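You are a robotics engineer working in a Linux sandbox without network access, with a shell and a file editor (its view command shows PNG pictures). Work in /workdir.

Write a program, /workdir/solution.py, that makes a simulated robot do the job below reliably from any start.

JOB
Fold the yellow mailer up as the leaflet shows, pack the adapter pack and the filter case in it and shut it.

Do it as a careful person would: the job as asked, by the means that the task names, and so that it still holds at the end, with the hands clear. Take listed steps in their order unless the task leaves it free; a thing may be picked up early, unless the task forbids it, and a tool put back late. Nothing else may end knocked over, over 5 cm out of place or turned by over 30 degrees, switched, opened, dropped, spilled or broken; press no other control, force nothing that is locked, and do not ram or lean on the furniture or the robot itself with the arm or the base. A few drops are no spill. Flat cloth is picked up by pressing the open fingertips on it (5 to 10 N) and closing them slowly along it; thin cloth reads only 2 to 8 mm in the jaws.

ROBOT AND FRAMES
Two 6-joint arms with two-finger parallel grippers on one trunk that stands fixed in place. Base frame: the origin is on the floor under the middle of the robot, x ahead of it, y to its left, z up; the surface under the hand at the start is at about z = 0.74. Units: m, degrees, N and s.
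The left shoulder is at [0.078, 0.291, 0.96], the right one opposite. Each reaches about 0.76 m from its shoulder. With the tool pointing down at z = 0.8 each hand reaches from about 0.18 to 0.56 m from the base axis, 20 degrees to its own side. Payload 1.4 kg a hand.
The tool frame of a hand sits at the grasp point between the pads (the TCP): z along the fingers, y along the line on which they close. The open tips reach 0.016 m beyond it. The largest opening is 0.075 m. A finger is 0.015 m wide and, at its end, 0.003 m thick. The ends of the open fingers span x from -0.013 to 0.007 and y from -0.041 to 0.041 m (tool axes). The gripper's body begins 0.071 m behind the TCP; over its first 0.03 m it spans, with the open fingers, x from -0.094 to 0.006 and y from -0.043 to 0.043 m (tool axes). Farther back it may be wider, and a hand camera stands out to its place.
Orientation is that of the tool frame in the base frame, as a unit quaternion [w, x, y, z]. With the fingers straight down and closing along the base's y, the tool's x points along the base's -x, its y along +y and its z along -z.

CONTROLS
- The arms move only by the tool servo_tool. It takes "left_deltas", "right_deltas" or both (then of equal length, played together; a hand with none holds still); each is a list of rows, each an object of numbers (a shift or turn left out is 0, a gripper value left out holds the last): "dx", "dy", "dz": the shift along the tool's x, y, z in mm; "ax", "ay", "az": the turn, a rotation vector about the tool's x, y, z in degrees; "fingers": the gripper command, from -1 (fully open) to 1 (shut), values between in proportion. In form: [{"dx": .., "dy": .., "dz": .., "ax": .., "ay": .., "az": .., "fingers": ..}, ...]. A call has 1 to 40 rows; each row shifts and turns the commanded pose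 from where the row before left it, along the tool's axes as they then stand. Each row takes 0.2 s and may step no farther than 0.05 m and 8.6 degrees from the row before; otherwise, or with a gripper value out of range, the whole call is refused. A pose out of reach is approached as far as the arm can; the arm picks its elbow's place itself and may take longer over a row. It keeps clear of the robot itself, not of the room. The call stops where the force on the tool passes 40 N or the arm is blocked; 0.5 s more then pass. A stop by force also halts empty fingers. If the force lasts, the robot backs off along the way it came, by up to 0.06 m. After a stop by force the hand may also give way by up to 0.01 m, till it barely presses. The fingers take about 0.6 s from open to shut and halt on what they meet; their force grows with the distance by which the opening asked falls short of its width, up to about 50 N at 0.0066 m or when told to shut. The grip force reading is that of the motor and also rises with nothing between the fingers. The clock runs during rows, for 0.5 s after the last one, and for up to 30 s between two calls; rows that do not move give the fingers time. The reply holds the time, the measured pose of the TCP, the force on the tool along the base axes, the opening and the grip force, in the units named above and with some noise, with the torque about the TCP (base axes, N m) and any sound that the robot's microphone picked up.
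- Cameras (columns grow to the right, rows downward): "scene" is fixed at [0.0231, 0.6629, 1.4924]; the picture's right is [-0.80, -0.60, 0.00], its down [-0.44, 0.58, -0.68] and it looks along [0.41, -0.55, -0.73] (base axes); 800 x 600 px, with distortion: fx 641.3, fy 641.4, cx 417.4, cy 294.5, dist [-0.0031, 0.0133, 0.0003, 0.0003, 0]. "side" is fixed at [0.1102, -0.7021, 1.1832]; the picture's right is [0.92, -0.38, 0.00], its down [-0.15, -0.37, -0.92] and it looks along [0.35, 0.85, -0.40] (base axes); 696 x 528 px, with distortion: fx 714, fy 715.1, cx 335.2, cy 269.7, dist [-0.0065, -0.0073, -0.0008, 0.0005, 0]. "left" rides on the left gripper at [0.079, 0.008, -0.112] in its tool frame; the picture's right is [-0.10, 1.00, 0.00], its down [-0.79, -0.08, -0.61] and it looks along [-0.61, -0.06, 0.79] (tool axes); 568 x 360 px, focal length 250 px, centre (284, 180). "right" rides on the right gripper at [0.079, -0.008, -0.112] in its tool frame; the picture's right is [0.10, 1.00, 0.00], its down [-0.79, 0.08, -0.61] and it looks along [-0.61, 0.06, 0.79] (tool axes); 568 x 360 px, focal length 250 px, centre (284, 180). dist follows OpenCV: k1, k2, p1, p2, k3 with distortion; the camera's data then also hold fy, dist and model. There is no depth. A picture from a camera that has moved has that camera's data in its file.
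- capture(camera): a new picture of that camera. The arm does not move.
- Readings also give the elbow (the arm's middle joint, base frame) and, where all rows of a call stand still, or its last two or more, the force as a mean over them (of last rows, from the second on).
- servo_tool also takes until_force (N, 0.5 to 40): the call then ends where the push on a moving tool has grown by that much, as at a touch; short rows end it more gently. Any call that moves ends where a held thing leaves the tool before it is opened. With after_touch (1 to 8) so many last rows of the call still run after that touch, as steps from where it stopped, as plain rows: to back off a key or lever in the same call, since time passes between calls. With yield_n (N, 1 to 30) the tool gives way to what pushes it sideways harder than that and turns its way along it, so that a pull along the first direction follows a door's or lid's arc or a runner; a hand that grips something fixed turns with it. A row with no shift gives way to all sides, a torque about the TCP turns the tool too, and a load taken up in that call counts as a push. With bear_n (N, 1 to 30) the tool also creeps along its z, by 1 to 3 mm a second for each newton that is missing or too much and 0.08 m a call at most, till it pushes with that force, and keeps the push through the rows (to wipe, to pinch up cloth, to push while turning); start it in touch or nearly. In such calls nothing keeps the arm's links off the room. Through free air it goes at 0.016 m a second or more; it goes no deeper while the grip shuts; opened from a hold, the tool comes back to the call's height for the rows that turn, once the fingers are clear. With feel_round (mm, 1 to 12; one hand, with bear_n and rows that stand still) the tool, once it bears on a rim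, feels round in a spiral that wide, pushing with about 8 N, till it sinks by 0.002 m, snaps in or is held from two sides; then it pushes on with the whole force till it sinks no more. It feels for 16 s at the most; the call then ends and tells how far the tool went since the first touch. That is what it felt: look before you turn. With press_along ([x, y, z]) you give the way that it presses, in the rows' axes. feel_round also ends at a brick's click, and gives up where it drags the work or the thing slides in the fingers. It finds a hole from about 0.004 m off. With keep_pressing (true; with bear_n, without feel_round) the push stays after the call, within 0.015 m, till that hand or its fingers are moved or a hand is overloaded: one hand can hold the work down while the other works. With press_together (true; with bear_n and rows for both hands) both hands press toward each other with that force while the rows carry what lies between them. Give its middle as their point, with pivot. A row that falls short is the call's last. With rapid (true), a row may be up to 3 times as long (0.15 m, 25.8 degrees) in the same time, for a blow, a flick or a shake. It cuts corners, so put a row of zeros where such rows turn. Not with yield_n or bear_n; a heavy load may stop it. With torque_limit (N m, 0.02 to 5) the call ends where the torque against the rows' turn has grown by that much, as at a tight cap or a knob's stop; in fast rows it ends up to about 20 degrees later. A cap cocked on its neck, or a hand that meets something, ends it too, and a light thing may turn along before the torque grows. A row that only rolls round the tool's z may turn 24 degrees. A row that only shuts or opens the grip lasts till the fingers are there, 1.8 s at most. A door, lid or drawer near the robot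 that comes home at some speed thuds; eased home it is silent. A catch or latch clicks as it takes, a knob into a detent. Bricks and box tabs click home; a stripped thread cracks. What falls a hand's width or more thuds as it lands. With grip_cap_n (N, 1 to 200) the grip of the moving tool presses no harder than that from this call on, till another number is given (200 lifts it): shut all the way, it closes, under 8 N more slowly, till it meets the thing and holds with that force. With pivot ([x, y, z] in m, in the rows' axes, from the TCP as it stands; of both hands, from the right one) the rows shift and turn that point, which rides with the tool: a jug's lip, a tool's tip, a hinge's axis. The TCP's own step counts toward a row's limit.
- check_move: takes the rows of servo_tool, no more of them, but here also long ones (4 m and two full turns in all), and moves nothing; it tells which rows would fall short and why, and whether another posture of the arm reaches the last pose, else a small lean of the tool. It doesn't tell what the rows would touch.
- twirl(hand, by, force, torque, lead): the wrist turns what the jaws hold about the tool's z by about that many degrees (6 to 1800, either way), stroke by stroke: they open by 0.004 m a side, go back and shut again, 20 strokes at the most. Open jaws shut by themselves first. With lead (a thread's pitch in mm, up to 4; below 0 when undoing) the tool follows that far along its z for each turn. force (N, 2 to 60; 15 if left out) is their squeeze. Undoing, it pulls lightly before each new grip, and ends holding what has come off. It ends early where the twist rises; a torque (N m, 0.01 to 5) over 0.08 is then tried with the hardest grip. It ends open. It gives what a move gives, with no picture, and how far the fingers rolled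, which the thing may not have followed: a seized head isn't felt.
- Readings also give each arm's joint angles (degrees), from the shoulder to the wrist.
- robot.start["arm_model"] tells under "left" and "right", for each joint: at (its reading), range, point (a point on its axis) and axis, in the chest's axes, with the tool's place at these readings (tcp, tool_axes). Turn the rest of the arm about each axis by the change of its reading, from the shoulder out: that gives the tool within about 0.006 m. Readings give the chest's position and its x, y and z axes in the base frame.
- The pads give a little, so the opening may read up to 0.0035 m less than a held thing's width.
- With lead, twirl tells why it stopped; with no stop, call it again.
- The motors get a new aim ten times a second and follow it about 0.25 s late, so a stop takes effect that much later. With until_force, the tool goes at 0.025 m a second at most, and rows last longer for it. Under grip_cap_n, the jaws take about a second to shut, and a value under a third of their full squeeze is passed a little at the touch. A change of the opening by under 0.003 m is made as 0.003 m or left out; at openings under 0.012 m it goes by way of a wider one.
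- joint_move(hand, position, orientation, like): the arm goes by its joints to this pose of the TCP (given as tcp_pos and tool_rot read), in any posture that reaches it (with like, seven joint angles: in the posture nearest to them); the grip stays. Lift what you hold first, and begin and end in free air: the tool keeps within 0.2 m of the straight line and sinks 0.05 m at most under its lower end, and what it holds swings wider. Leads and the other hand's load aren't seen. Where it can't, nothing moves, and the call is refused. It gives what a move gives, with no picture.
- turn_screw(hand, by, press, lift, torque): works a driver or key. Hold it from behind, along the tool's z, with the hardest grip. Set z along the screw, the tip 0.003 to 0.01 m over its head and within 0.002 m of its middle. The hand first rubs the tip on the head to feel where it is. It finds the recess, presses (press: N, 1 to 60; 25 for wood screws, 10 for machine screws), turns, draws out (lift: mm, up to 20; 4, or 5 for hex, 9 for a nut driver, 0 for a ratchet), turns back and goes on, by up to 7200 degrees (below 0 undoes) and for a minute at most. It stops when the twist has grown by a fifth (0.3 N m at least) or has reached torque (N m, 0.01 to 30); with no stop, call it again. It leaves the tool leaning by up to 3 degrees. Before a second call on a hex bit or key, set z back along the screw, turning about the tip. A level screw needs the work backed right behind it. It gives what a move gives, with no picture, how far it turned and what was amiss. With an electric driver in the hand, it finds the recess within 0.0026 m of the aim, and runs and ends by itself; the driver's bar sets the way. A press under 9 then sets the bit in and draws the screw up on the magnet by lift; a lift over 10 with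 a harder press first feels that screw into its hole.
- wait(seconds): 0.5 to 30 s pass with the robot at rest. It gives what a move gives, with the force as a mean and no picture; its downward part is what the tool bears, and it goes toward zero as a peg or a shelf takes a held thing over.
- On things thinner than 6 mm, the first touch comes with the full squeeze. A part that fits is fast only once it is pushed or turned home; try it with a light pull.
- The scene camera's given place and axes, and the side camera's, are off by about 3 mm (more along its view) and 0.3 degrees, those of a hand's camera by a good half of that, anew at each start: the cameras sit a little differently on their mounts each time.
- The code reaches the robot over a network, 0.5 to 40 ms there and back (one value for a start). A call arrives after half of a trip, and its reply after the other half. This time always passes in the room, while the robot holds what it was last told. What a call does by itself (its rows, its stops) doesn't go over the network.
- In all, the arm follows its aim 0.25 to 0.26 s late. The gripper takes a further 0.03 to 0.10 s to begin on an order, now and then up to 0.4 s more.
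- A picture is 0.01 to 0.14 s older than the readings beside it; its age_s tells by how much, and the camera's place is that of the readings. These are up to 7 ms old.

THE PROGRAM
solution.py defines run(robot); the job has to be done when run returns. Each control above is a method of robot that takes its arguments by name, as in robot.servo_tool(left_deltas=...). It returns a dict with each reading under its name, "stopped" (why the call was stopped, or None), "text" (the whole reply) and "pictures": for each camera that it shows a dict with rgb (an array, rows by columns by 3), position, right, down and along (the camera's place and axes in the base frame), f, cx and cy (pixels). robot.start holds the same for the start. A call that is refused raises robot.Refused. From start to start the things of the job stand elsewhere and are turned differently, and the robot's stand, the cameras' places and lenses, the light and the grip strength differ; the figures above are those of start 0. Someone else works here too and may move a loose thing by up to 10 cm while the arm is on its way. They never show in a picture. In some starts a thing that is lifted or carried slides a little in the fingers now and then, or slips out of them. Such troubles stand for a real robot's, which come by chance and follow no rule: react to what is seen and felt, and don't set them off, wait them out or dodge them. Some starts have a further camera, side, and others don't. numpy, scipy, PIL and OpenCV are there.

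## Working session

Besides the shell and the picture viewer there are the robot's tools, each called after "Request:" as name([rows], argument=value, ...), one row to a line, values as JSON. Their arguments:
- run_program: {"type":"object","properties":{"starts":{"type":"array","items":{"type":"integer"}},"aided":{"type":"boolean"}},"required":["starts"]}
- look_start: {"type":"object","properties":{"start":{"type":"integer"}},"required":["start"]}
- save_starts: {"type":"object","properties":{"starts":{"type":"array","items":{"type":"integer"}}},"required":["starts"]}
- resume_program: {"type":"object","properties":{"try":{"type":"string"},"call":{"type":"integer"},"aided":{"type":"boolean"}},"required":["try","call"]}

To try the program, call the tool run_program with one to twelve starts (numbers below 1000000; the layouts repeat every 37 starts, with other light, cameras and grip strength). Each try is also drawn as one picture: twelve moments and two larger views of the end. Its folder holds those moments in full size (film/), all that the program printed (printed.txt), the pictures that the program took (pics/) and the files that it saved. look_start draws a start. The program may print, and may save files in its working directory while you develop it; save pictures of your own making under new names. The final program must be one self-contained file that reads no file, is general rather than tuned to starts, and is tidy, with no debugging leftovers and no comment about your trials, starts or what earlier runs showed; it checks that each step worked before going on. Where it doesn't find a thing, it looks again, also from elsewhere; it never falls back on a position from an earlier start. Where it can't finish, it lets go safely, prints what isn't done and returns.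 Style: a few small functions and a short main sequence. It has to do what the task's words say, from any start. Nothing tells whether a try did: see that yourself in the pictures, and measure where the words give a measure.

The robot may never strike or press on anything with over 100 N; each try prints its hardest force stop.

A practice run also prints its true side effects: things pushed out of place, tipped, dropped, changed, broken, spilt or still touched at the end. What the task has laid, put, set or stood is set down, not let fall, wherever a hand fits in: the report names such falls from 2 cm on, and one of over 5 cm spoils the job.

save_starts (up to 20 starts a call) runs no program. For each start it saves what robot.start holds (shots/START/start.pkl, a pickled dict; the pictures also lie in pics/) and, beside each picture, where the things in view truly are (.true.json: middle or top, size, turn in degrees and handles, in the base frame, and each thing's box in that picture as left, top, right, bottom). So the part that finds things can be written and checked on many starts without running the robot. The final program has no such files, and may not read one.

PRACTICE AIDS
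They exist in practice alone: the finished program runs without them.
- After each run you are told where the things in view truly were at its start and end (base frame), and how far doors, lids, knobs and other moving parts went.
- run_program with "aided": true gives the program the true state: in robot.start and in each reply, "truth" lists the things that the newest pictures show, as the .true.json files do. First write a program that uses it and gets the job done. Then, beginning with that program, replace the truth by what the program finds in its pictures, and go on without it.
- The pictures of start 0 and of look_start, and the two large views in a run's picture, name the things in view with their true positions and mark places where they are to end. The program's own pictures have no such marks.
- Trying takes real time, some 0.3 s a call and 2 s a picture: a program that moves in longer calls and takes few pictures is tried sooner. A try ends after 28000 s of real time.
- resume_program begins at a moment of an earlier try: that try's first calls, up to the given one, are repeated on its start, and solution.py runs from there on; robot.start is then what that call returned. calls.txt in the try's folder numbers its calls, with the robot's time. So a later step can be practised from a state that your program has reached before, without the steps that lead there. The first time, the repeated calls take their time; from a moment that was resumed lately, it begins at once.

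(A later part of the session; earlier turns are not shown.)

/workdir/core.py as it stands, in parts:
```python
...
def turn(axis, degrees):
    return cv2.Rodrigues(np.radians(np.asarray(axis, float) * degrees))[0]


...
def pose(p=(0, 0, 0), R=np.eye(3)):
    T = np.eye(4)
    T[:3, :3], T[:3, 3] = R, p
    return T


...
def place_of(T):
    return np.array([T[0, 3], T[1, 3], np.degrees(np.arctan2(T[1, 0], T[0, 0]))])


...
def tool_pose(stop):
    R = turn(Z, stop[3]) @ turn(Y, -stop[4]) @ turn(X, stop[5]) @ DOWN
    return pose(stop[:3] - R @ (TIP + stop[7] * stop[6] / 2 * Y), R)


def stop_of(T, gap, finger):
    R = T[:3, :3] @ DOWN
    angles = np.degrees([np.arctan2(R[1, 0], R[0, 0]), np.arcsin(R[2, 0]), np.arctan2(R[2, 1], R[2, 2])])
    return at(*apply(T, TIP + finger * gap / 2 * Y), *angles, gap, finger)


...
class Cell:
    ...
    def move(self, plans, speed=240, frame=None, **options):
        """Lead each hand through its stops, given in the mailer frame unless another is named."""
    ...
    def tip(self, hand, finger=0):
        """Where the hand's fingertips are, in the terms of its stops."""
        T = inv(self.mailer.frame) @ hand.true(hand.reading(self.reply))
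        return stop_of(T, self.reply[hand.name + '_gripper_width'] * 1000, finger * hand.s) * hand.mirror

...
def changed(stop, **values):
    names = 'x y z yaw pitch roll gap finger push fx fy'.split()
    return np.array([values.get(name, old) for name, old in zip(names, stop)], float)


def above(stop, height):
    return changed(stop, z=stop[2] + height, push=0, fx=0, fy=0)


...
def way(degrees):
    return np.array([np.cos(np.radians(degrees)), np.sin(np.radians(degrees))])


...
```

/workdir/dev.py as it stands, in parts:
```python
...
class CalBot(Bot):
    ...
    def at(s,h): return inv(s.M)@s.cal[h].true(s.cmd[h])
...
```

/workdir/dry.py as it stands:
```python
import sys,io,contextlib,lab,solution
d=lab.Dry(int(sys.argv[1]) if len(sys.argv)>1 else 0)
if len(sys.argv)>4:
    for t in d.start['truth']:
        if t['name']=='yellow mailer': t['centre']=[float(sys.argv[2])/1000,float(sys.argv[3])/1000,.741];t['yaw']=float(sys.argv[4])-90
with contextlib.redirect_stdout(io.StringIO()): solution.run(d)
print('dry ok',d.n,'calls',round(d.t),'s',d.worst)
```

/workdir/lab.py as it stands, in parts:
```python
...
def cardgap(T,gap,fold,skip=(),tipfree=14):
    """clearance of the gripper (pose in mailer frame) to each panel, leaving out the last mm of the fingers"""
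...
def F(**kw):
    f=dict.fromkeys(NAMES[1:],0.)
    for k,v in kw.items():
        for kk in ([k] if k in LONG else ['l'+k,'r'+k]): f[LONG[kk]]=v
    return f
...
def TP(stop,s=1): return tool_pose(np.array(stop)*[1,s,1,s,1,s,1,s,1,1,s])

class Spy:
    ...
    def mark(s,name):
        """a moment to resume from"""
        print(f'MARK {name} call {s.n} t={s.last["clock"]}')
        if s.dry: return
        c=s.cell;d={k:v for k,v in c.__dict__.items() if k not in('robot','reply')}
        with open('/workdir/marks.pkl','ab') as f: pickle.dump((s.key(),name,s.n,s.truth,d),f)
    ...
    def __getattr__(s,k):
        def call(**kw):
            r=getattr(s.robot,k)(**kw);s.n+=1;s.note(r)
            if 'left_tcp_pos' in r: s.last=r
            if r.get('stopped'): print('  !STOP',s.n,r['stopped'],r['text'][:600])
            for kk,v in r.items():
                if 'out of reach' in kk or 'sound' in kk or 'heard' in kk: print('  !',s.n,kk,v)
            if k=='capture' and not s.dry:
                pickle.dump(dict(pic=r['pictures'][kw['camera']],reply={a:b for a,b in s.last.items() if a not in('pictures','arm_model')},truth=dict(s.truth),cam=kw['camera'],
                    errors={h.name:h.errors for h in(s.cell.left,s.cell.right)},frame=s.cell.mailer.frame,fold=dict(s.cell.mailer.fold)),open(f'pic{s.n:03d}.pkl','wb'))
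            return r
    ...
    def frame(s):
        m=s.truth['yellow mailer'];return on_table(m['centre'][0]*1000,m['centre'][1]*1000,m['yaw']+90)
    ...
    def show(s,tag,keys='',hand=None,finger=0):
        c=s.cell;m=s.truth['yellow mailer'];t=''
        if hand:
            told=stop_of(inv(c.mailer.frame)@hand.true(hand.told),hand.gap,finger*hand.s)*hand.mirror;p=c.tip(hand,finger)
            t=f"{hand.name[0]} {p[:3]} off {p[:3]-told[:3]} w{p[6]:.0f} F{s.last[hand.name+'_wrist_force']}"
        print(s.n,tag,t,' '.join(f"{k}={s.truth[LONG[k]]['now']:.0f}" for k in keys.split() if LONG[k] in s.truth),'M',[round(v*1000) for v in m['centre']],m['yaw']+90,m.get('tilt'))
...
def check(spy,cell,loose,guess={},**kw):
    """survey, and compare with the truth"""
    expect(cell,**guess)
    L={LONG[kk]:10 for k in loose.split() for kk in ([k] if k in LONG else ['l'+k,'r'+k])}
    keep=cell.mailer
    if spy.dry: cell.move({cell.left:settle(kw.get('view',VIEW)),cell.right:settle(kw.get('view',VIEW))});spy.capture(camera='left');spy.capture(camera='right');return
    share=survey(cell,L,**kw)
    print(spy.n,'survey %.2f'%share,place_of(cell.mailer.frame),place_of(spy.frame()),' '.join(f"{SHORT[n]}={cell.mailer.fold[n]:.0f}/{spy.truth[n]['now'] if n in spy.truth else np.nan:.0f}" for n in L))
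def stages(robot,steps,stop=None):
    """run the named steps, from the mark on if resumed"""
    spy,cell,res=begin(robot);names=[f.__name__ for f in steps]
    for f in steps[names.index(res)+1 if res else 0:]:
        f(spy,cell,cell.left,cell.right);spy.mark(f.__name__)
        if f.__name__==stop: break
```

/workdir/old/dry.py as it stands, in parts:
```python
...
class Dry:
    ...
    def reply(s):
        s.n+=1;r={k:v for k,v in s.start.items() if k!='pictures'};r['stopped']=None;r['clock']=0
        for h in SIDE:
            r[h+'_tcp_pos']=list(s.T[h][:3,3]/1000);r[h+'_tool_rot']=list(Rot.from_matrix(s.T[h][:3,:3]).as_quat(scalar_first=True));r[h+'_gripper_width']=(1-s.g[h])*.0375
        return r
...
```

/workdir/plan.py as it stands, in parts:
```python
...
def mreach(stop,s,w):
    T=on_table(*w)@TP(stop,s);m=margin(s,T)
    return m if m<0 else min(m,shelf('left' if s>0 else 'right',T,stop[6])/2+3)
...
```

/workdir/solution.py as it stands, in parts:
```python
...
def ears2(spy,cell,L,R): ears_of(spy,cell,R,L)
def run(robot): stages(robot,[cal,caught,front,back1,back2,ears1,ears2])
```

```bash
cd /workdir; cp solution.py old/s049.py; python - <<'E'
s=open('solution.py').read()
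i=s.index('def run(')
s=s[:i]+'''def grip(a,gap,h=0,y=35):
    return above(stop_of(pose((-56.5,0,1.3),turn(Y,-a))@pose((56.5,0,-1.3))@tool_pose(at(-56.5,y,30,-90,30,0)),gap,0),h)
def A(b,force=1.3):
    y,z=(88.2,1.3)+100*way(b)+3*way(b-90);f=force*way(b+90)
    return at(5,y,z,0,np.interp(b,[10,70],[25,35]),np.interp(b,[10,90],[-50,-25]),np.interp(b,[70,92],[0,30]),-1,-f[1],0,f[0])
def C(c,force=2.7):
    y,z=(np.interp(c,[90,180],[88,84]),62)+40*way(c)+3*way(c-90);f=force*way(c+90)
    roll=np.interp(c,[180,240],[-25,0]);gap=max(30,(97-y)/way(roll)[0])
    return at(5,y,z,0,35,roll,gap,-1,-f[1],0,f[0])
def side_of(spy,cell,H,O):
    n=H.name[0];keys=f'fw bw {n}ow {n}wt {n}iw {n}fe {n}be'
    g=grip(7,40);u=changed(A(10,0),z=30)
    cell.move({O:[changed(above(g,70),y=90),above(g,40),g],H:[at(-20,200,110,0,25,-50,0,-1),changed(u,y=238,z=40)]})
    cell.move({O:[grip(7,0)]*4+[grip(22,0,65)]},grip_cap_n=50);spy.show('lift',keys,O)
    cell.move({H:[changed(u,y=230),u]},speed=120)
    cell.move({O:[grip(10,0,15),grip(0,0),grip(0,0),changed(grip(0,0),push=12)],H:[A(10,0)]},speed=100);spy.show('down',keys,O)
    for bb in ((20,35,50),(65,80,92)):
        cell.move({H:[A(b) for b in bb]},speed=120);spy.show(f'A{bb[-1]}',keys,H,-1)
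    for cc in ((110,130,150),(170,190),(210,230)):
        cell.move({H:[C(c) for c in cc]},speed=80);spy.show(f'C{cc[-1]}',keys,H,-1)
    p=at(5,76,16,0,35,0,42)
    cell.move({H:[p,changed(p,y=84.7,gap=14)]},speed=40);spy.show('near',keys,H)
    cell.move({H:[changed(p,y=84.7,gap=0)]*6},grip_cap_n=50);spy.show('pinch',keys,H);print(cell.reply.get('text','')[:900])
    p=changed(p,y=84.7,gap=35)
    cell.move({H:[p,p,changed(p,z=90)]});spy.show('off',keys,H)
    cell.move({O:[grip(0,0),grip(0,40),grip(0,40),grip(0,40,60)]})
    check(spy,cell,f'fw bw lid lw {n}ow {n}wt {n}iw',{n+'ow':90,n+'wt':90,n+'iw':90,n+'fe':90,n+'be':90,'fw':88,'bw':88})
def side1(spy,cell,L,R): side_of(spy,cell,L,R)
def side2(spy,cell,L,R): side_of(spy,cell,R,L)
def run(robot): stages(robot,[cal,caught,front,back1,back2,ears1,ears2,side1,side2],'side1')
'''
open('solution.py','w').write(s)
E
CARD="side_of" python dry.py 0
```

```text
dry ok 99 calls 216 s [24.8 35.6 22.   2.7 15.1]!! 1 cal 6 grip,arm,shelf,limL,limR [  inf 139.8 172.    2.7  15.1] rows [0 0 0 0 0] [19. 16. 92. 72. 90. 19.]
  card 85 side_of 96 r:fw=-8@2 / 7
  card 87 side_of 98 r:fw=-14@6 / 7
  card 93 side_of 104 l:lfe=-17@2 l:lbe=2@2 / 3
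  card 94 side_of 105 l:lfe=-7@0 / 5
  card 95 side_of 107 l:lfe=-21@1 l:lbe=2@0 / 4
  card 96 side_of 108 r:fw=-12@1 / 6
```

Request:
resume_program(try="runs/049_start0", call=105, aided=true)

```text
start 0: the program crashed; ended at 250 s after 9 calls; force stops 1, the hardest at 51 N; side effects: mailer front is still touched; mailer left inner is still touched; picture: runs/050_start0/film.png
truly, at the start (base frame, m): yellow mailer middle [0.395, 0.176, 0.741], turned -80.0 degrees; adapter pack middle [0.385, -0.105, 0.753], turned -3.0 degrees; yellow mailer inside top [0.399, 0.177, 0.743], turned -80.0 degrees; filter case middle [0.379, -0.195, 0.752], turned -3.0 degrees; goods tray middle [0.382, -0.15, 0.746], turned -3.0 degrees; yellow mailer right inner wall middle [0.427, -0.007, 0.741], turned to 0.0 degrees (shut 90.0, open 0.0); yellow mailer right front ear middle [0.33, 0.053, 0.741], turned to -0.0 degrees (shut 90.0, open 0.0); yellow mailer right wall top middle [0.422, 0.026, 0.741], turned to 0.0 degrees (shut 90.0, open 0.0); yellow mailer right outer wall middle [0.416, 0.059, 0.741], turned to -0.0 degrees (shut 90.0, open 0.0); yellow mailer front wall middle [0.309, 0.161, 0.741], turned to 0.0 degrees (shut 90.0, open 0.0); yellow mailer left front ear middle [0.291, 0.269, 0.741], turned to -0.0 degrees (shut 90.0, open 0.0); yellow mailer left outer wall middle [0.374, 0.293, 0.741], turned to -0.0 degrees (shut 90.0, open 0.0); yellow mailer right back ear middle [0.498, 0.083, 0.741], turned to 0.0 degrees (shut 90.0, open 0.0); yellow mailer back wall middle [0.481, 0.191, 0.741], turned to -0.0 degrees (shut 90.0, open 0.0); yellow mailer left wall top middle [0.368, 0.327, 0.741], turned to 0.0 degrees (shut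 90.0, open 0.0); yellow mailer left inner wall middle [0.362, 0.359, 0.741], turned to 0.0 degrees (shut 90.0, open 0.0)
truly, at the end (base frame, m): yellow mailer middle [0.401, 0.163, 0.742], turned -83.0 degrees; adapter pack middle [0.385, -0.105, 0.753], turned -3.0 degrees; yellow mailer inside top [0.405, 0.163, 0.743], turned -83.0 degrees; filter case middle [0.379, -0.195, 0.752], turned -3.0 degrees; yellow mailer left inner wall middle [0.392, 0.237, 0.807], turned to 16.3 degrees (shut 90.0, open 0.0); yellow mailer left wall top middle [0.388, 0.269, 0.8], turned to 84.2 degrees (shut 90.0, open 0.0); yellow mailer front wall middle [0.345, 0.156, 0.772], turned to 90.2 degrees (shut 90.0, open 0.0); yellow mailer left back ear middle [0.428, 0.254, 0.775], turned to 85.9 degrees (shut 90.0, open 0.0); yellow mailer left outer wall middle [0.389, 0.261, 0.77], turned to 69.3 degrees (shut 90.0, open 0.0); yellow mailer right front ear middle [0.38, 0.07, 0.771], turned to 79.1 degrees (shut 90.0, open 0.0); yellow mailer left lid wing middle [0.468, 0.271, 0.856], turned to 0.3 degrees (shut 90.0, open 0.0); yellow mailer left front ear middle [0.36, 0.244, 0.771], turned to 88.1 degrees (shut 90.0, open 0.0); yellow mailer right outer wall middle [0.415, 0.045, 0.744], turned to 4.4 degrees (shut 90.0, open 0.0); yellow mailer right back ear middle [0.45, 0.078, 0.775], turned to 77.8 degrees (shut 90.0, open 0.0); yellow mailer back wall middle [0.463, 0.17, 0.772], turned to 78.3 degrees (shut 90.0, open 0.0); yellow mailer lid middle [0.48, 0.173, 0.855], turned to 0.7 degrees (shut 90.0, open 0.0)
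truly, parts that move: yellow mailer right inner wall turns from 90 (shut) to 0 (open) degrees: 0 at the start, 0 to 0.7 on the way, 0.4 at the end; yellow mailer right front ear turns from 90 (shut) to 0 (open) degrees: -0 at the start, -6.4 to 133.7 on the way, 79.1 at the end; yellow mailer right wall top turns from 90 (shut) to 0 (open) degrees: 0 at the start, -0.6 to 1.9 on the way, 1.9 at the end; yellow mailer right outer wall turns from 90 (shut) to 0 (open) degrees: -0 at the start, -0.1 to 4.8 on the way, 4.4 at the end; yellow mailer front wall turns from 90 (shut) to 0 (open) degrees: 0 at the start, 0 to 91.3 on the way, 90.2 at the end; yellow mailer left front ear turns from 90 (shut) to 0 (open) degrees: -0 at the start, -6 to 132.7 on the way, 88.1 at the end; yellow mailer left outer wall turns from 90 (shut) to 0 (open) degrees: -0 at the start, -0.1 to 69.3 on the way, 69.3 at the end; yellow mailer right back ear turns from 90 (shut) to 0 (open) degrees: 0 at the start, -27.8 to 131.5 on the way, 77.8 at the end
low=17 lwt=40 liw=16 lfe=79 lbe=78 M [394, 164, 741] 10.0 0
111 A92 l [  5.9  87.4 101.7] off [ 1.6  1.7 -0.4] w30 F[-1.7, 0.8, -0.4] fw=91 bw=79 low=54 lwt=54 liw=14 lfe=88 lbe=79 M [394, 164, 741] 10.0 0
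112 C150 l [ 3.6 51.8 85. ] off [ 2.6 -0.3  2.9] w50 F[0.1, 1.6, 3.2] fw=91 bw=78 low=66 lwt=75 liw=14 lfe=88 lbe=83 M [394, 164, 741] 10.0 0
113 C190 l [19.  45.9 69.4] off [18.5 -1.5 15.8] w57 F[-8.7, 6.2, 23.4] fw=90 bw=78 low=65 lwt=86 liw=17 lfe=88 lbe=87 M [398, 163, 741] 8.0 0
  !STOP 114 stopped in row 3 (left hand): the force on the tool passed its limit at 51 N (the readings are from after the stop); the commanded pose is now the measured one clock: 249.8
left_tcp_pos: [0.4136, 0.2553, 0.8121]
left_tool_rot: [0.349, -0.016, 0.931, -0.107]
left_wrist_force: [-1.6, 0.7, 3.4]
left_torque: [-0.07, -0.01, -0.03]
left_gripper_width: 0.0519
left_gripper_force: 0.1
left_joint angles: [1.8, 12.2, 0.0, 144.3, -18.4, 80.4, 7.5]
left_elbow: [0.136, 0.298, 1.2181]
right_tcp_pos: [0.3398, 0.1186, 0.792]
right_tool_rot: [-0.156, 0.694, -0.667, -0.223]
right_wrist_force: [2.2, 0.5, 1.6]
right_torque: [0.32, -0.01, -0.25]
right_gripper_width: 0.0023
right_gripper_force: 49.3
right_joint angles: [51.4, 49.1, 0.0, 80.0, 29.3, 66.4, -36.4]
right_elbow
Traceback (most recent call last):
  File "solution.py", line 112, in run
    def run(robot): stages(robot,[cal,caught,front,back1,back2,ears1,ears2,side1,side2],'side1')
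                    ~~~~~~^^^^^^^^^^^^^^^^^^^^^^^^^^^^^^^^^^^^^^^^^^^^^^^^^^^^^^^^^^^^^^^^^^^^^^
  File "/workdir/lab.py", line 168, in stages
    f(spy,cell,cell.left,cell.right);spy.mark(f.__name__)
    ~^^^^^^^^^^^^^^^^^^^^^^^^^^^^^^^
  File "solution.py", line 110, in side1
    def side1(spy,cell,L,R): side_of(spy,cell,L,R)
                             ~~~~~~~^^^^^^^^^^^^^^
  File "solution.py", line 102, in side_of
    cell.move({H:[C(c) for c in cc]},speed=80);spy.show(f'C{cc[-1]}',keys,H,-1)
    ~~~~~~~~~^^^^^^^^^^^^^^^^^^^^^^^^^^^^^^^^^
  File "/workdir/core.py", line 411, in move
    raise Failed(f"the arm stopped: {self.reply['stopped']}")
core.Failed: the arm stopped: stopped in row 3 (left hand): the force on the tool passed its limit at 51 N (the readings are from after the stop); the commanded pose is now the measured one
```

```bash
cd /workdir; head -8 runs/050_start0/printed.txt | cut -c1-220; ls runs/050_start0/film
```

```text
resumed at ears2 105
107 lift r [-69.2  36.9  89.2] off [-1.9  1.9 -3.7] w2 F[1.5, 1.1, -0.3] fw=56 bw=81 low=0 lwt=-0 liw=0 lfe=78 lbe=78 M [390, 175, 789] 11.0 13
109 down r [-62.6  49.4  26.7] off [ 5.5 -1.2 11.8] w2 F[2.5, -2.9, 20.2] fw=91 bw=80 low=4 lwt=7 liw=7 lfe=78 lbe=78 M [394, 162, 742] 9.0 0
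110 A50 l [  6.6 156.1  74.5] off [ 1.9  3.4 -3. ] w0 F[2.9, 1.8, -3.5] fw=90 bw=80 low=17 lwt=40 liw=16 lfe=79 lbe=78 M [394, 164, 741] 10.0 0
111 A92 l [  5.9  87.4 101.7] off [ 1.6  1.7 -0.4] w30 F[-1.7, 0.8, -0.4] fw=91 bw=79 low=54 lwt=54 liw=14 lfe=88 lbe=79 M [394, 164, 741] 10.0 0
112 C150 l [ 3.6 51.8 85. ] off [ 2.6 -0.3  2.9] w50 F[0.1, 1.6, 3.2] fw=91 bw=78 low=66 lwt=75 liw=14 lfe=88 lbe=83 M [394, 164, 741] 10.0 0
113 C190 l [19.  45.9 69.4] off [18.5 -1.5 15.8] w57 F[-8.7, 6.2, 23.4] fw=90 bw=78 low=65 lwt=86 liw=17 lfe=88 lbe=87 M [398, 163, 741] 8.0 0
  !STOP 114 stopped in row 3 (left hand): the force on the tool passed its limit at 51 N (the readings are from after the stop); the commanded pose is now the measured one clock: 249.8
00_103s.png
01_110s.png
02_131s.png
03_139s.png
04_146s.png
05_162s.png
06_182s.png
07_192s.png
08_210s.png
09_229s.png
10_242s.png
11_250s.png
```

View /workdir/runs/050_start0/film.png

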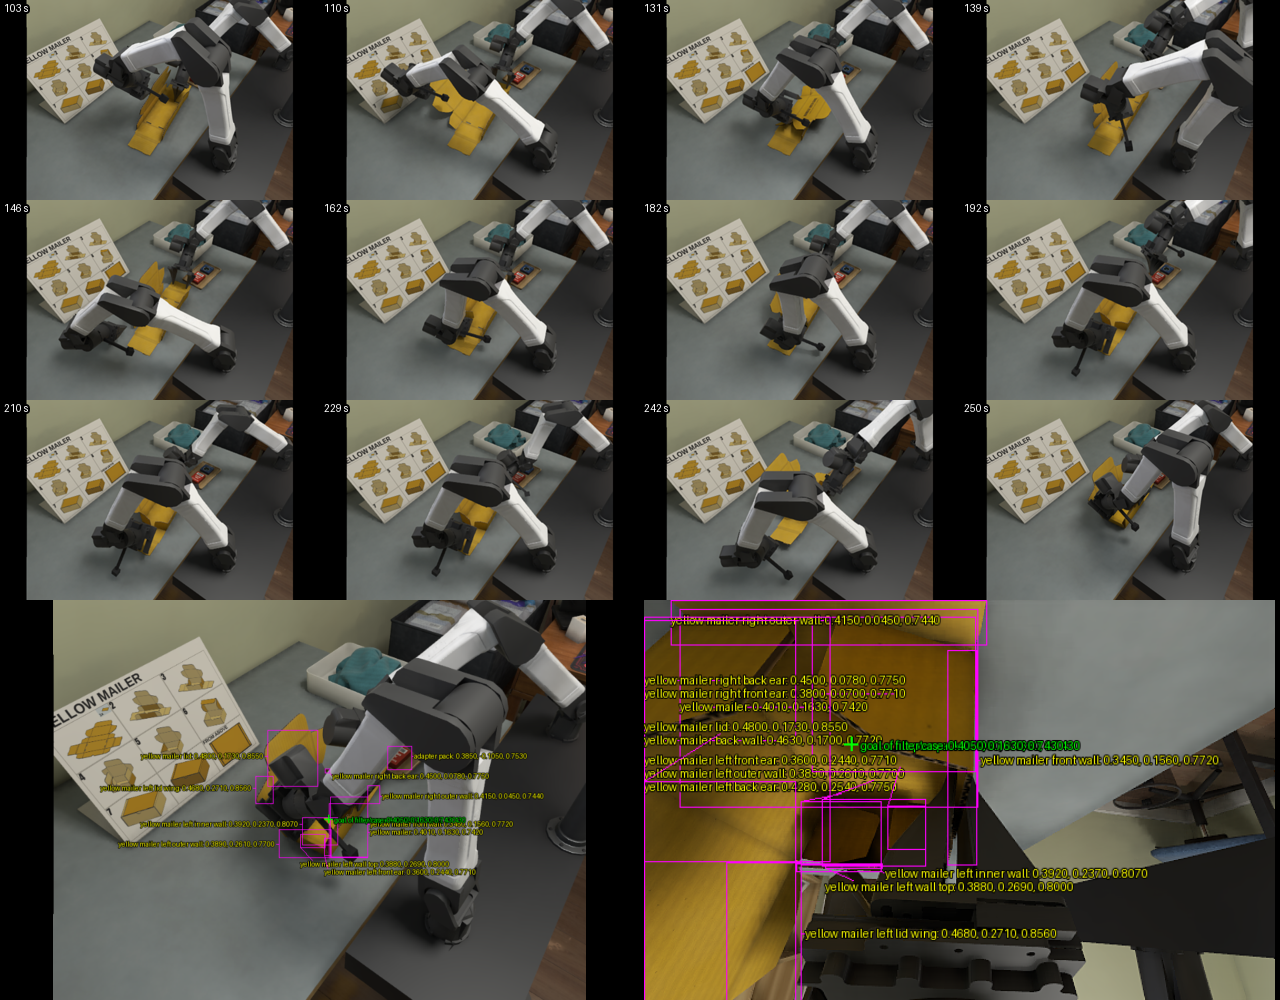

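```bash
cd /workdir; python - <<'E'
s=open('solution.py').read()
i=s.index('def A(b');j=s.index('def side1')
s=s[:i]+'''def A(b,force=1):
    y,z=(88.2,1.3)+100*way(b)+3*way(b-90);f=force*way(b+90)
    return at(5,y,z,0,25,-50,0,-1,-f[1],0,f[0])
def J(inner,outer,pitch=25,push=0,fy=0):
    d=np.subtract(outer,inner)
    return at(5,*inner,0,pitch,np.degrees(np.arctan2(d[1]/way(pitch)[0],d[0])),np.hypot(d[0],d[1]/way(pitch)[0]),-1,push,0,fy)
def side_of(spy,cell,H,O):
    n=H.name[0];keys=f'fw bw {n}ow {n}wt {n}iw {n}fe {n}be'
    g=grip(7,40);u=changed(A(10,0),z=30)
    cell.move({O:[changed(above(g,70),y=90),above(g,40),g],H:[at(-20,200,110,0,25,-50,0,-1),changed(u,y=238,z=40)]})
    cell.move({O:[grip(7,0)]*4+[grip(30,0,60)]},grip_cap_n=50);spy.show('lift',keys,O)
    cell.move({H:[changed(u,y=230),u]},speed=120)
    cell.move({O:[grip(10,0,15),grip(0,0),grip(0,0)],H:[A(10,0)]},speed=100)
    cell.move({O:[changed(grip(0,0),push=12)]},speed=50);spy.show('down',keys,O)
    cell.move({H:[A(b) for b in (20,35,50,65,80,92)]},speed=120);spy.show('A',keys,H,-1)
    for js in ([J((86,103),(130,48)),J((66,100),(104,42),fy=-2),J((57,92),(90,40),fy=-4)],[J((47,72),(90,38),25,1,-4)],[J((47,48),(90,36),30,2,-3)],[J((58,30),(90,28),35,2,-2),J((66,16),(90,16),35,0,-1)]):
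        cell.move({H:js},speed=60);spy.show(f'J{js[-1][1:3]}',keys,H,-1)
    p=at(5,84.7,16,0,35,0,0)
    cell.move({H:[changed(p,gap=14)]+[p]*6},speed=40,grip_cap_n=50);spy.show('pinch',keys,H);print(cell.reply.get('text','')[:900])
    p=changed(p,gap=35)
    cell.move({H:[p,p,changed(p,z=90)]});spy.show('off',keys,H)
    cell.move({O:[grip(0,0),grip(0,40),grip(0,40),grip(0,40,60)]})
    check(spy,cell,f'fw bw lid lw {n}ow {n}wt {n}iw',{n+'ow':90,n+'wt':90,n+'iw':90,n+'fe':90,n+'be':90,'fw':88,'bw':88})
'''+s[j:]
open('solution.py','w').write(s)
s=open('lab.py').read()
s=s.replace("print('  !STOP',s.n,r['stopped'],r['text'][:600])","print('  !STOP',s.n,r['stopped'][:110])")
s=s.replace("        f(spy,cell,cell.left,cell.right);spy.mark(f.__name__)\n","        try: f(spy,cell,cell.left,cell.right)\n        except Failed as e: print('FAILED',f.__name__,str(e)[:80]);return\n        spy.mark(f.__name__)\n")
open('lab.py','w').write(s)
E
python dry.py 0
```

```text
dry ok 99 calls 218 s [24.8 37.8 22.   2.7 15.1]!! 1 cal 6 grip,arm,shelf,limL,limR [  inf 139.8 172.    2.7  15.1] rows [0 0 0 0 0] [19. 16. 92. 72. 90. 19.]
```

Request:
resume_program(try="runs/049_start0", call=105, aided=true)

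```text
start 0: the program ran to its end; ended at 262 s after 16 calls; force stops 0; side effects: none; picture: runs/051_start0/film.png
truly, at the start (base frame, m): yellow mailer middle [0.395, 0.176, 0.741], turned -80.0 degrees; adapter pack middle [0.385, -0.105, 0.753], turned -3.0 degrees; yellow mailer inside top [0.399, 0.177, 0.743], turned -80.0 degrees; filter case middle [0.379, -0.195, 0.752], turned -3.0 degrees; goods tray middle [0.382, -0.15, 0.746], turned -3.0 degrees; yellow mailer right inner wall middle [0.427, -0.007, 0.741], turned to 0.0 degrees (shut 90.0, open 0.0); yellow mailer right front ear middle [0.33, 0.053, 0.741], turned to -0.0 degrees (shut 90.0, open 0.0); yellow mailer right wall top middle [0.422, 0.026, 0.741], turned to 0.0 degrees (shut 90.0, open 0.0); yellow mailer right outer wall middle [0.416, 0.059, 0.741], turned to -0.0 degrees (shut 90.0, open 0.0); yellow mailer front wall middle [0.309, 0.161, 0.741], turned to 0.0 degrees (shut 90.0, open 0.0); yellow mailer left front ear middle [0.291, 0.269, 0.741], turned to -0.0 degrees (shut 90.0, open 0.0); yellow mailer left outer wall middle [0.374, 0.293, 0.741], turned to -0.0 degrees (shut 90.0, open 0.0); yellow mailer right back ear middle [0.498, 0.083, 0.741], turned to 0.0 degrees (shut 90.0, open 0.0); yellow mailer back wall middle [0.481, 0.191, 0.741], turned to -0.0 degrees (shut 90.0, open 0.0); yellow mailer left wall top middle [0.368, 0.327, 0.741], turned to 0.0 degrees (shut 90.0, open 0.0); yellow mailer left inner wall middle [0.362, 0.359, 0.741], turned to 0.0 degrees (shut 90.0, open 0.0)
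truly, at the end (base frame, m): yellow mailer middle [0.395, 0.169, 0.742], turned -80.0 degrees; adapter pack middle [0.385, -0.105, 0.753], turned -3.0 degrees; yellow mailer inside top [0.399, 0.17, 0.744], turned -80.0 degrees; filter case middle [0.379, -0.195, 0.752], turned -3.0 degrees; yellow mailer left inner wall middle [0.376, 0.273, 0.811], turned to 59.7 degrees (shut 90.0, open 0.0); yellow mailer left wall top middle [0.372, 0.297, 0.79], turned to 36.4 degrees (shut 90.0, open 0.0); yellow mailer right front ear middle [0.376, 0.075, 0.774], turned to 79.1 degrees (shut 90.0, open 0.0); yellow mailer left front ear middle [0.345, 0.25, 0.773], turned to 81.6 degrees (shut 90.0, open 0.0); yellow mailer right lid wing middle [0.484, 0.085, 0.858], turned to 0.1 degrees (shut 90.0, open 0.0); yellow mailer left lid wing middle [0.45, 0.28, 0.857], turned to 0.3 degrees (shut 90.0, open 0.0); yellow mailer left outer wall middle [0.376, 0.276, 0.764], turned to 48.3 degrees (shut 90.0, open 0.0); yellow mailer right back ear middle [0.447, 0.087, 0.775], turned to 77.8 degrees (shut 90.0, open 0.0); yellow mailer right wall top middle [0.421, 0.019, 0.747], turned to 1.9 degrees (shut 90.0, open 0.0); yellow mailer right outer wall middle [0.416, 0.052, 0.745], turned to 3.3 degrees (shut 90.0, open 0.0); yellow mailer right inner wall middle [0.427, -0.014, 0.751], turned to 1.6 degrees (shut 90.0, open 0.0); yellow mailer left back ear middle [0.415, 0.264, 0.774], turned to 78.9 degrees (shut 90.0, open 0.0)
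truly, parts that move: yellow mailer right inner wall turns from 90 (shut) to 0 (open) degrees: 0 at the start, 0 to 1.6 on the way, 1.6 at the end; yellow mailer right front ear turns from 90 (shut) to 0 (open) degrees: -0 at the start, -0 to 79.2 on the way, 79.1 at the end; yellow mailer right wall top turns from 90 (shut) to 0 (open) degrees: 0 at the start, -0.5 to 1.9 on the way, 1.9 at the end; yellow mailer right outer wall turns from 90 (shut) to 0 (open) degrees: -0 at the start, -0 to 4.5 on the way, 3.3 at the end; yellow mailer front wall turns from 90 (shut) to 0 (open) degrees: 0 at the start, 0 to 91.5 on the way, 84.6 at the end; yellow mailer left front ear turns from 90 (shut) to 0 (open) degrees: -0 at the start, -0 to 90.1 on the way, 81.6 at the end; yellow mailer left outer wall turns from 90 (shut) to 0 (open) degrees: -0 at the start, -0 to 90.4 on the way, 48.3 at the end; yellow mailer right back ear turns from 90 (shut) to 0 (open) degrees: 0 at the start, 0 to 77.8 on the way, 77.8 at the end
resumed at ears2 105
107 lift r [-72.5  36.8  82.6] off [-1.7  1.8 -3.6] w2 F[4.0, 5.1, -2.4] fw=56 bw=82 low=0 lwt=-0 liw=0 lfe=78 lbe=78 M [391, 176, 790] 11.0 5
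110 down r [-61.2  46.6  26.8] off [ 6.9 -4.  11.9] w2 F[-2.3, -8.2, 16.9] fw=91 bw=81 low=5 lwt=9 liw=8 lfe=78 lbe=78 M [395, 166, 742] 9.0 0
111 A l [  4.6  89.1 100.3] off [ 0.2  2.5 -1.8] w0 F[1.6, 3.9, -1.4] fw=90 bw=79 low=69 lwt=32 liw=8 lfe=88 lbe=84 M [395, 166, 741] 10.0 0
112 J[57. 92.] l [ 4.2 56.3 95.1] off [0.9 1.7 0.6] w66 F[0.7, 1.8, 1.7] fw=91 bw=79 low=90 lwt=30 liw=7 lfe=90 lbe=91 M [395, 167, 741] 10.0 0
113 J[47. 72.] l [ 4.4 44.3 75.5] off [1.8 0.6 1.6] w57 F[2.1, 3.4, 1.3] fw=91 bw=79 low=90 lwt=62 liw=14 lfe=90 lbe=94 M [395, 167, 741] 10.0 0
114 J[47. 48.] l [ 6.  40.1 51.6] off [ 3.8 -3.3  3.4] w45 F[2.3, 0.3, 1.5] fw=91 bw=80 low=90 lwt=73 liw=44 lfe=90 lbe=96 M [395, 167, 741] 10.0 0
115 J[66. 16.] l [ 8.9 54.8 19.7] off [ 3.1 -8.8  3. ] w28 F[-1.2, -0.5, 0.9] fw=91 bw=80 low=89 lwt=68 liw=92 lfe=89 lbe=89 M [395, 167, 741] 10.0 0
116 pinch l [ 8.5 78.  17.4] off [ 3.5 -6.7  1.4] w9 F[1.2, -4.8, 5.1] fw=91 bw=81 low=90 lwt=68 liw=112 lfe=90 lbe=90 M [395, 168, 742] 10.0 0
clock: 255.5
left_tcp_pos: [0.385, 0.2549, 0.7652]
left_tool_rot: [0.287, -0.06, 0.956, 0.022]
left_wrist_force: [1.2, -4.8, 5.1]
left_mean force: [2.42, -5.19, 4.13]
left_torque: [0.6, 0.56, 0.12]
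left_gripper_width: 0.0086
left_gripper_force: 50.0
left_joint angles: [11.1, 19.6, 0.0, 143.7, -15.3, 100.4, 15.4]
left_elbow: [0.1669, 0.279, 1.209]
right_tcp_pos: [0.3359, 0.1197, 0.7892]
right_tool_rot: [-0.153, 0.706, -0.652, -0.23]
right_wrist_force: [-0.7, -2.7, 15.9]
right_mean force: [-0.6, -2.65, 16.5]
right_torque: [-0.53, -0.16, -0.07]
right_gripper_width: 0.0023
right_gripper_force: 50.0
right_joint angles: [51.6, 49.3, 0.0, 80.2, 29.4, 65.3, -38.4]
right_elbow: [0.1971, -0.1271, 1.132]
left joints allow a turn about the tool's z of: [50.0, -100.0]
chest position: [-0.0001, -0.0003, 0.9599]
chest axes: [[1.0, 0.0, 0.0003], [0.0, 1.0, 0.0003], [-0.0003, -0.0003, 1.0]]
117 off l [ 3.6 83.4 89. ] off [-1.4 -1.3 -1. ] w35 F[-3.7, 1.7, -1.0] fw=91 bw=82 low=50 lwt=37 liw=60 lfe=87 lbe=80 M [395, 169, 742] 10.0 0
121 survey 0.37 [395.6 164.6   9.9] [395. 169.  10.] fw=85/85 bw=82/82 lid=-0/0 llw=1/0 rlw=-0/0 low=95/48 lwt=89/36 liw=90/60
MARK side1 call 121 t=261.9
```

```bash
cd /workdir; python - <<'E'
s=open('solution.py').read()
s=s.replace("""    cell.move({O:[grip(7,0)]*4+[grip(30,0,60)]},grip_cap_n=50);spy""","""    t0=cell.tip(O)
    cell.move({O:[grip(7,0)]*4+[grip(32,0,60)]},grip_cap_n=50);spy""")
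s=s.replace("""changed(grip(0,0),push=12)]},speed=50);spy.show('down',keys,O)
""","""changed(grip(0,0),push=10,fy=-2)]*2},speed=50);spy.show('down',keys,O)
    d=(cell.tip(O)-t0-grip(0,0)+grip(7,0))*O.mirror;print(d[:4]);cell.mailer.frame=cell.mailer.frame@pose((d[0],d[1],0));print(place_of(cell.mailer.frame))
""")
i=s.index("    for js in (");j=s.index("        cell.move({H:js}")
s=s[:i]+"""    for js in ([J((86,103),(130,48)),J((74,98),(108,44),fy=-2),J((64,84),(90,42),fy=-3)],[J((69,70),(90,42),25,3,-3),J((69,61),(90,40),25,5,-3)],[J((67,48),(90,34),30,4,-2)],[J((67,30),(90,26),35,3,-2),J((69,16),(90,16),35,1,-1)]):
"""+s[j:]
s=s.replace(";print(cell.reply.get('text','')[:900])","")
open('solution.py','w').write(s)
s=open('lab.py').read()
s=s.replace("            for kk,v in r.items():\n","            for ln in r.get('text','').split('\\n'):\n                if 'click' in ln or 'thud' in ln or 'crack' in ln: print('  ~',s.n,ln[:150])\n            for kk,v in r.items():\n")
open('lab.py','w').write(s)
E
python dry.py 0
```

```text
dry ok 99 calls 218 s [22.9 26.4 22.   2.7 15.1]!! 1 cal 6 grip,arm,shelf,limL,limR [  inf 139.8 172.    2.7  15.1] rows [0 0 0 0 0] [19. 16. 92. 72. 90. 19.]
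```

Request:
resume_program(try="runs/049_start0", call=105, aided=true)

```text
start 0: the program ran to its end; ended at 254 s after 10 calls; force stops 0; side effects: mailer front is still touched; mailer left side is still touched; mailer left inner is still touched; picture: runs/052_start0/film.png
truly, at the start (base frame, m): yellow mailer middle [0.395, 0.176, 0.741], turned -80.0 degrees; adapter pack middle [0.385, -0.105, 0.753], turned -3.0 degrees; yellow mailer inside top [0.399, 0.177, 0.743], turned -80.0 degrees; filter case middle [0.379, -0.195, 0.752], turned -3.0 degrees; goods tray middle [0.382, -0.15, 0.746], turned -3.0 degrees; yellow mailer right inner wall middle [0.427, -0.007, 0.741], turned to 0.0 degrees (shut 90.0, open 0.0); yellow mailer right front ear middle [0.33, 0.053, 0.741], turned to -0.0 degrees (shut 90.0, open 0.0); yellow mailer right wall top middle [0.422, 0.026, 0.741], turned to 0.0 degrees (shut 90.0, open 0.0); yellow mailer right outer wall middle [0.416, 0.059, 0.741], turned to -0.0 degrees (shut 90.0, open 0.0); yellow mailer front wall middle [0.309, 0.161, 0.741], turned to 0.0 degrees (shut 90.0, open 0.0); yellow mailer left front ear middle [0.291, 0.269, 0.741], turned to -0.0 degrees (shut 90.0, open 0.0); yellow mailer left outer wall middle [0.374, 0.293, 0.741], turned to -0.0 degrees (shut 90.0, open 0.0); yellow mailer right back ear middle [0.498, 0.083, 0.741], turned to 0.0 degrees (shut 90.0, open 0.0); yellow mailer back wall middle [0.481, 0.191, 0.741], turned to -0.0 degrees (shut 90.0, open 0.0); yellow mailer left wall top middle [0.368, 0.327, 0.741], turned to 0.0 degrees (shut 90.0, open 0.0); yellow mailer left inner wall middle [0.362, 0.359, 0.741], turned to 0.0 degrees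 (shut 90.0, open 0.0)
truly, at the end (base frame, m): yellow mailer middle [0.395, 0.17, 0.741], turned -80.0 degrees; adapter pack middle [0.385, -0.106, 0.753], turned -3.0 degrees; yellow mailer inside top [0.399, 0.171, 0.743], turned -80.0 degrees; filter case middle [0.379, -0.195, 0.752], turned -3.0 degrees; yellow mailer left inner wall middle [0.382, 0.245, 0.776], turned to 102.4 degrees (shut 90.0, open 0.0); yellow mailer left outer wall middle [0.38, 0.258, 0.772], turned to 89.6 degrees (shut 90.0, open 0.0); yellow mailer left wall top middle [0.381, 0.255, 0.804], turned to 64.5 degrees (shut 90.0, open 0.0); yellow mailer left back ear middle [0.417, 0.26, 0.774], turned to 90.2 degrees (shut 90.0, open 0.0); yellow mailer left front ear middle [0.35, 0.249, 0.771], turned to 89.5 degrees (shut 90.0, open 0.0); yellow mailer front wall middle [0.34, 0.161, 0.772], turned to 90.3 degrees (shut 90.0, open 0.0); yellow mailer right front ear middle [0.379, 0.077, 0.771], turned to 79.1 degrees (shut 90.0, open 0.0); yellow mailer back wall middle [0.456, 0.181, 0.772], turned to 80.7 degrees (shut 90.0, open 0.0); yellow mailer right outer wall middle [0.416, 0.053, 0.742], turned to 0.9 degrees (shut 90.0, open 0.0); yellow mailer right back ear middle [0.447, 0.088, 0.774], turned to 77.8 degrees (shut 90.0, open 0.0); yellow mailer left lid wing middle [0.452, 0.281, 0.857], turned to 0.3 degrees (shut 90.0, open 0.0); yellow mailer right wall top middle [0.422, 0.02, 0.743], turned to 1.3 degrees (shut 90.0, open 0.0)
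truly, parts that move: yellow mailer right inner wall turns from 90 (shut) to 0 (open) degrees: 0 at the start, 0 to 0.4 on the way, 0.4 at the end; yellow mailer right front ear turns from 90 (shut) to 0 (open) degrees: -0 at the start, -0 to 79.2 on the way, 79.1 at the end; yellow mailer right wall top turns from 90 (shut) to 0 (open) degrees: 0 at the start, -0.5 to 1.8 on the way, 1.3 at the end; yellow mailer right outer wall turns from 90 (shut) to 0 (open) degrees: -0 at the start, -0 to 4.4 on the way, 0.9 at the end; yellow mailer front wall turns from 90 (shut) to 0 (open) degrees: 0 at the start, 0 to 91 on the way, 90.3 at the end; yellow mailer left front ear turns from 90 (shut) to 0 (open) degrees: -0 at the start, -0 to 90 on the way, 89.5 at the end; yellow mailer left outer wall turns from 90 (shut) to 0 (open) degrees: -0 at the start, -0 to 90.4 on the way, 89.6 at the end; yellow mailer right back ear turns from 90 (shut) to 0 (open) degrees: 0 at the start, 0 to 77.8 on the way, 77.8 at the end
resumed at ears2 105
107 lift r [-73.5  37.   82.2] off [-1.8  2.  -3.5] w2 F[3.6, 4.2, -2.2] fw=56 bw=81 low=0 lwt=-0 liw=0 lfe=78 lbe=78 M [391, 176, 793] 11.0 3
110 down r [-60.6  43.   27.8] off [3.9 0.7 8.3] w2 F[2.4, -3.8, 14.6] fw=91 bw=81 low=8 lwt=8 liw=8 lfe=78 lbe=78 M [395, 168, 742] 10.0 0
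[-3.9 -7.4 -1.7 -1.3]
[394.7 165.   10.3]
111 A l [  4.4  88.7 100.1] off [ 0.   2.  -1.9] w0 F[2.8, 2.5, -0.6] fw=90 bw=79 low=81 lwt=22 liw=7 lfe=89 lbe=87 M [395, 170, 741] 10.0 0
112 J[64. 84.] l [ 5.4 64.1 87.2] off [1.7 1.9 1.3] w54 F[1.5, 4.4, 0.6] fw=90 bw=79 low=90 lwt=38 liw=13 lfe=90 lbe=91 M [395, 170, 741] 10.0 0
113 J[69. 61.] l [ 5.1 65.2 66.2] off [ 3.6 -4.8  9.6] w38 F[1.7, 2.3, 2.6] fw=90 bw=80 low=90 lwt=73 liw=20 lfe=90 lbe=96 M [395, 170, 741] 10.0 0
114 J[67. 48.] l [ 7.6 66.7 51.1] off [ 7.6 -0.8  6.4] w28 F[0.5, 3.6, 9.3] fw=90 bw=80 low=90 lwt=71 liw=68 lfe=90 lbe=94 M [395, 170, 741] 10.0 0
  !STOP 115 stopped in row 5 (left hand): the held thing left the tool; the commanded pose is now the measured one
FAILED side1 the arm stopped: stopped in row 5 (left hand): the held thing left the tool; the
```

```bash
cd /workdir; cat > p10.py <<'E'
from plan import *
poses=[(380,270,15),(400,200,10),(380,100,5),(430,150,10)]
def E(sg,e,o,t=5,rho=44,z=13):
    u=np.array([-sg*way(e)[1],way(e)[0]]);v=np.array([-sg*way(e)[0],-way(e)[1]])
    return at(*((sg*57,85)+rho*u-t*v),z,*o)
for sg in (1,-1):
    for e in (120,142):
        out=[]
        for o in itertools.product(range(-15,46,15),range(-10,31,10),(-60,-50)):
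            st=E(sg,e,o)
            m=min(mreach(st,s,w) for s in (1,-1) for w in poses)
            if m<0: continue
            c={}
            for wall in (82,90):
                f=F(fw=85,bw=wall,lbe=e,rbe=0) if sg>0 else F(fw=wall,bw=85,lbe=85,lfe=e)
                for k,v in cardgap(TP(st),0,f,tipfree=22).items(): c[k]=min(c.get(k,99),v)
            k='lbe' if sg>0 else 'lfe';own=c.pop(k);k2=min(c,key=c.get)
            out.append((min(own,6)+min(c[k2],10)+min(m,12)/2,o,round(own),k2,round(c[k2]),round(c['llw']),round(m)))
        out.sort(key=lambda t:-t[0]);print(sg,e,len(out),*[t[1:] for t in out[:6]],sep='\n     ')
E
time python p10.py
```

```text
1
     120
     38
     ((15, 0, -60), 14, 'llw', 13, 13, 28)
     ((30, -10, -50), 17, 'llw', 13, 13, 37)
     ((30, 0, -60), 20, 'low', 16, 25, 29)
     ((30, 10, -60), 20, 'low', 16, 20, 27)
     ((30, 20, -60), 20, 'low', 15, 18, 19)
     ((30, 0, -50), 17, 'llw', 9, 9, 34)
1
     142
     37
     ((30, 0, -60), 10, 'llw', 10, 10, 30)
     ((45, -10, -50), 14, 'lfe', 12, 14, 29)
     ((45, 0, -50), 14, 'lfe', 8, 9, 26)
     ((30, 10, -60), 12, 'llw', 7, 7, 29)
     ((45, 10, -50), 15, 'lfe', 4, 8, 22)
     ((45, 0, -60), 17, 'lfe', 4, 26, 15)
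-1
     120
     39
     ((15, 20, -60), 9, 'lbe', 10, 22, 17)
     ((30, 0, -60), 9, 'lbe', 12, 44, 16)
     ((30, 10, -60), 6, 'fw', 14, 42, 13)
     ((45, -10, -50), 6, 'fw', 14, 58, 20)
     ((15, 20, -50), 6, 'lbe', 10, 21, 14)
     ((30, 0, -50), 7, 'lbe', 9, 28, 21)
-1
     142
     39
     ((15, 10, -60), 4, 'lbe', 8, 17, 14)
     ((30, -10, -50), 4, 'lbe', 8, 28, 24)
     ((15, 10, -50), 2, 'lbe', 8, 15, 16)
     ((0, 30, -60), 5, 'table', 4, 19, 24)
     ((15, 0, -60), 6, 'lbe', 2, 13, 18)
     ((0, 20, -60), 6, 'lbe', 2, 8, 22)
real	0m2.579s
user	0m2.232s
sys	0m0.293s
```

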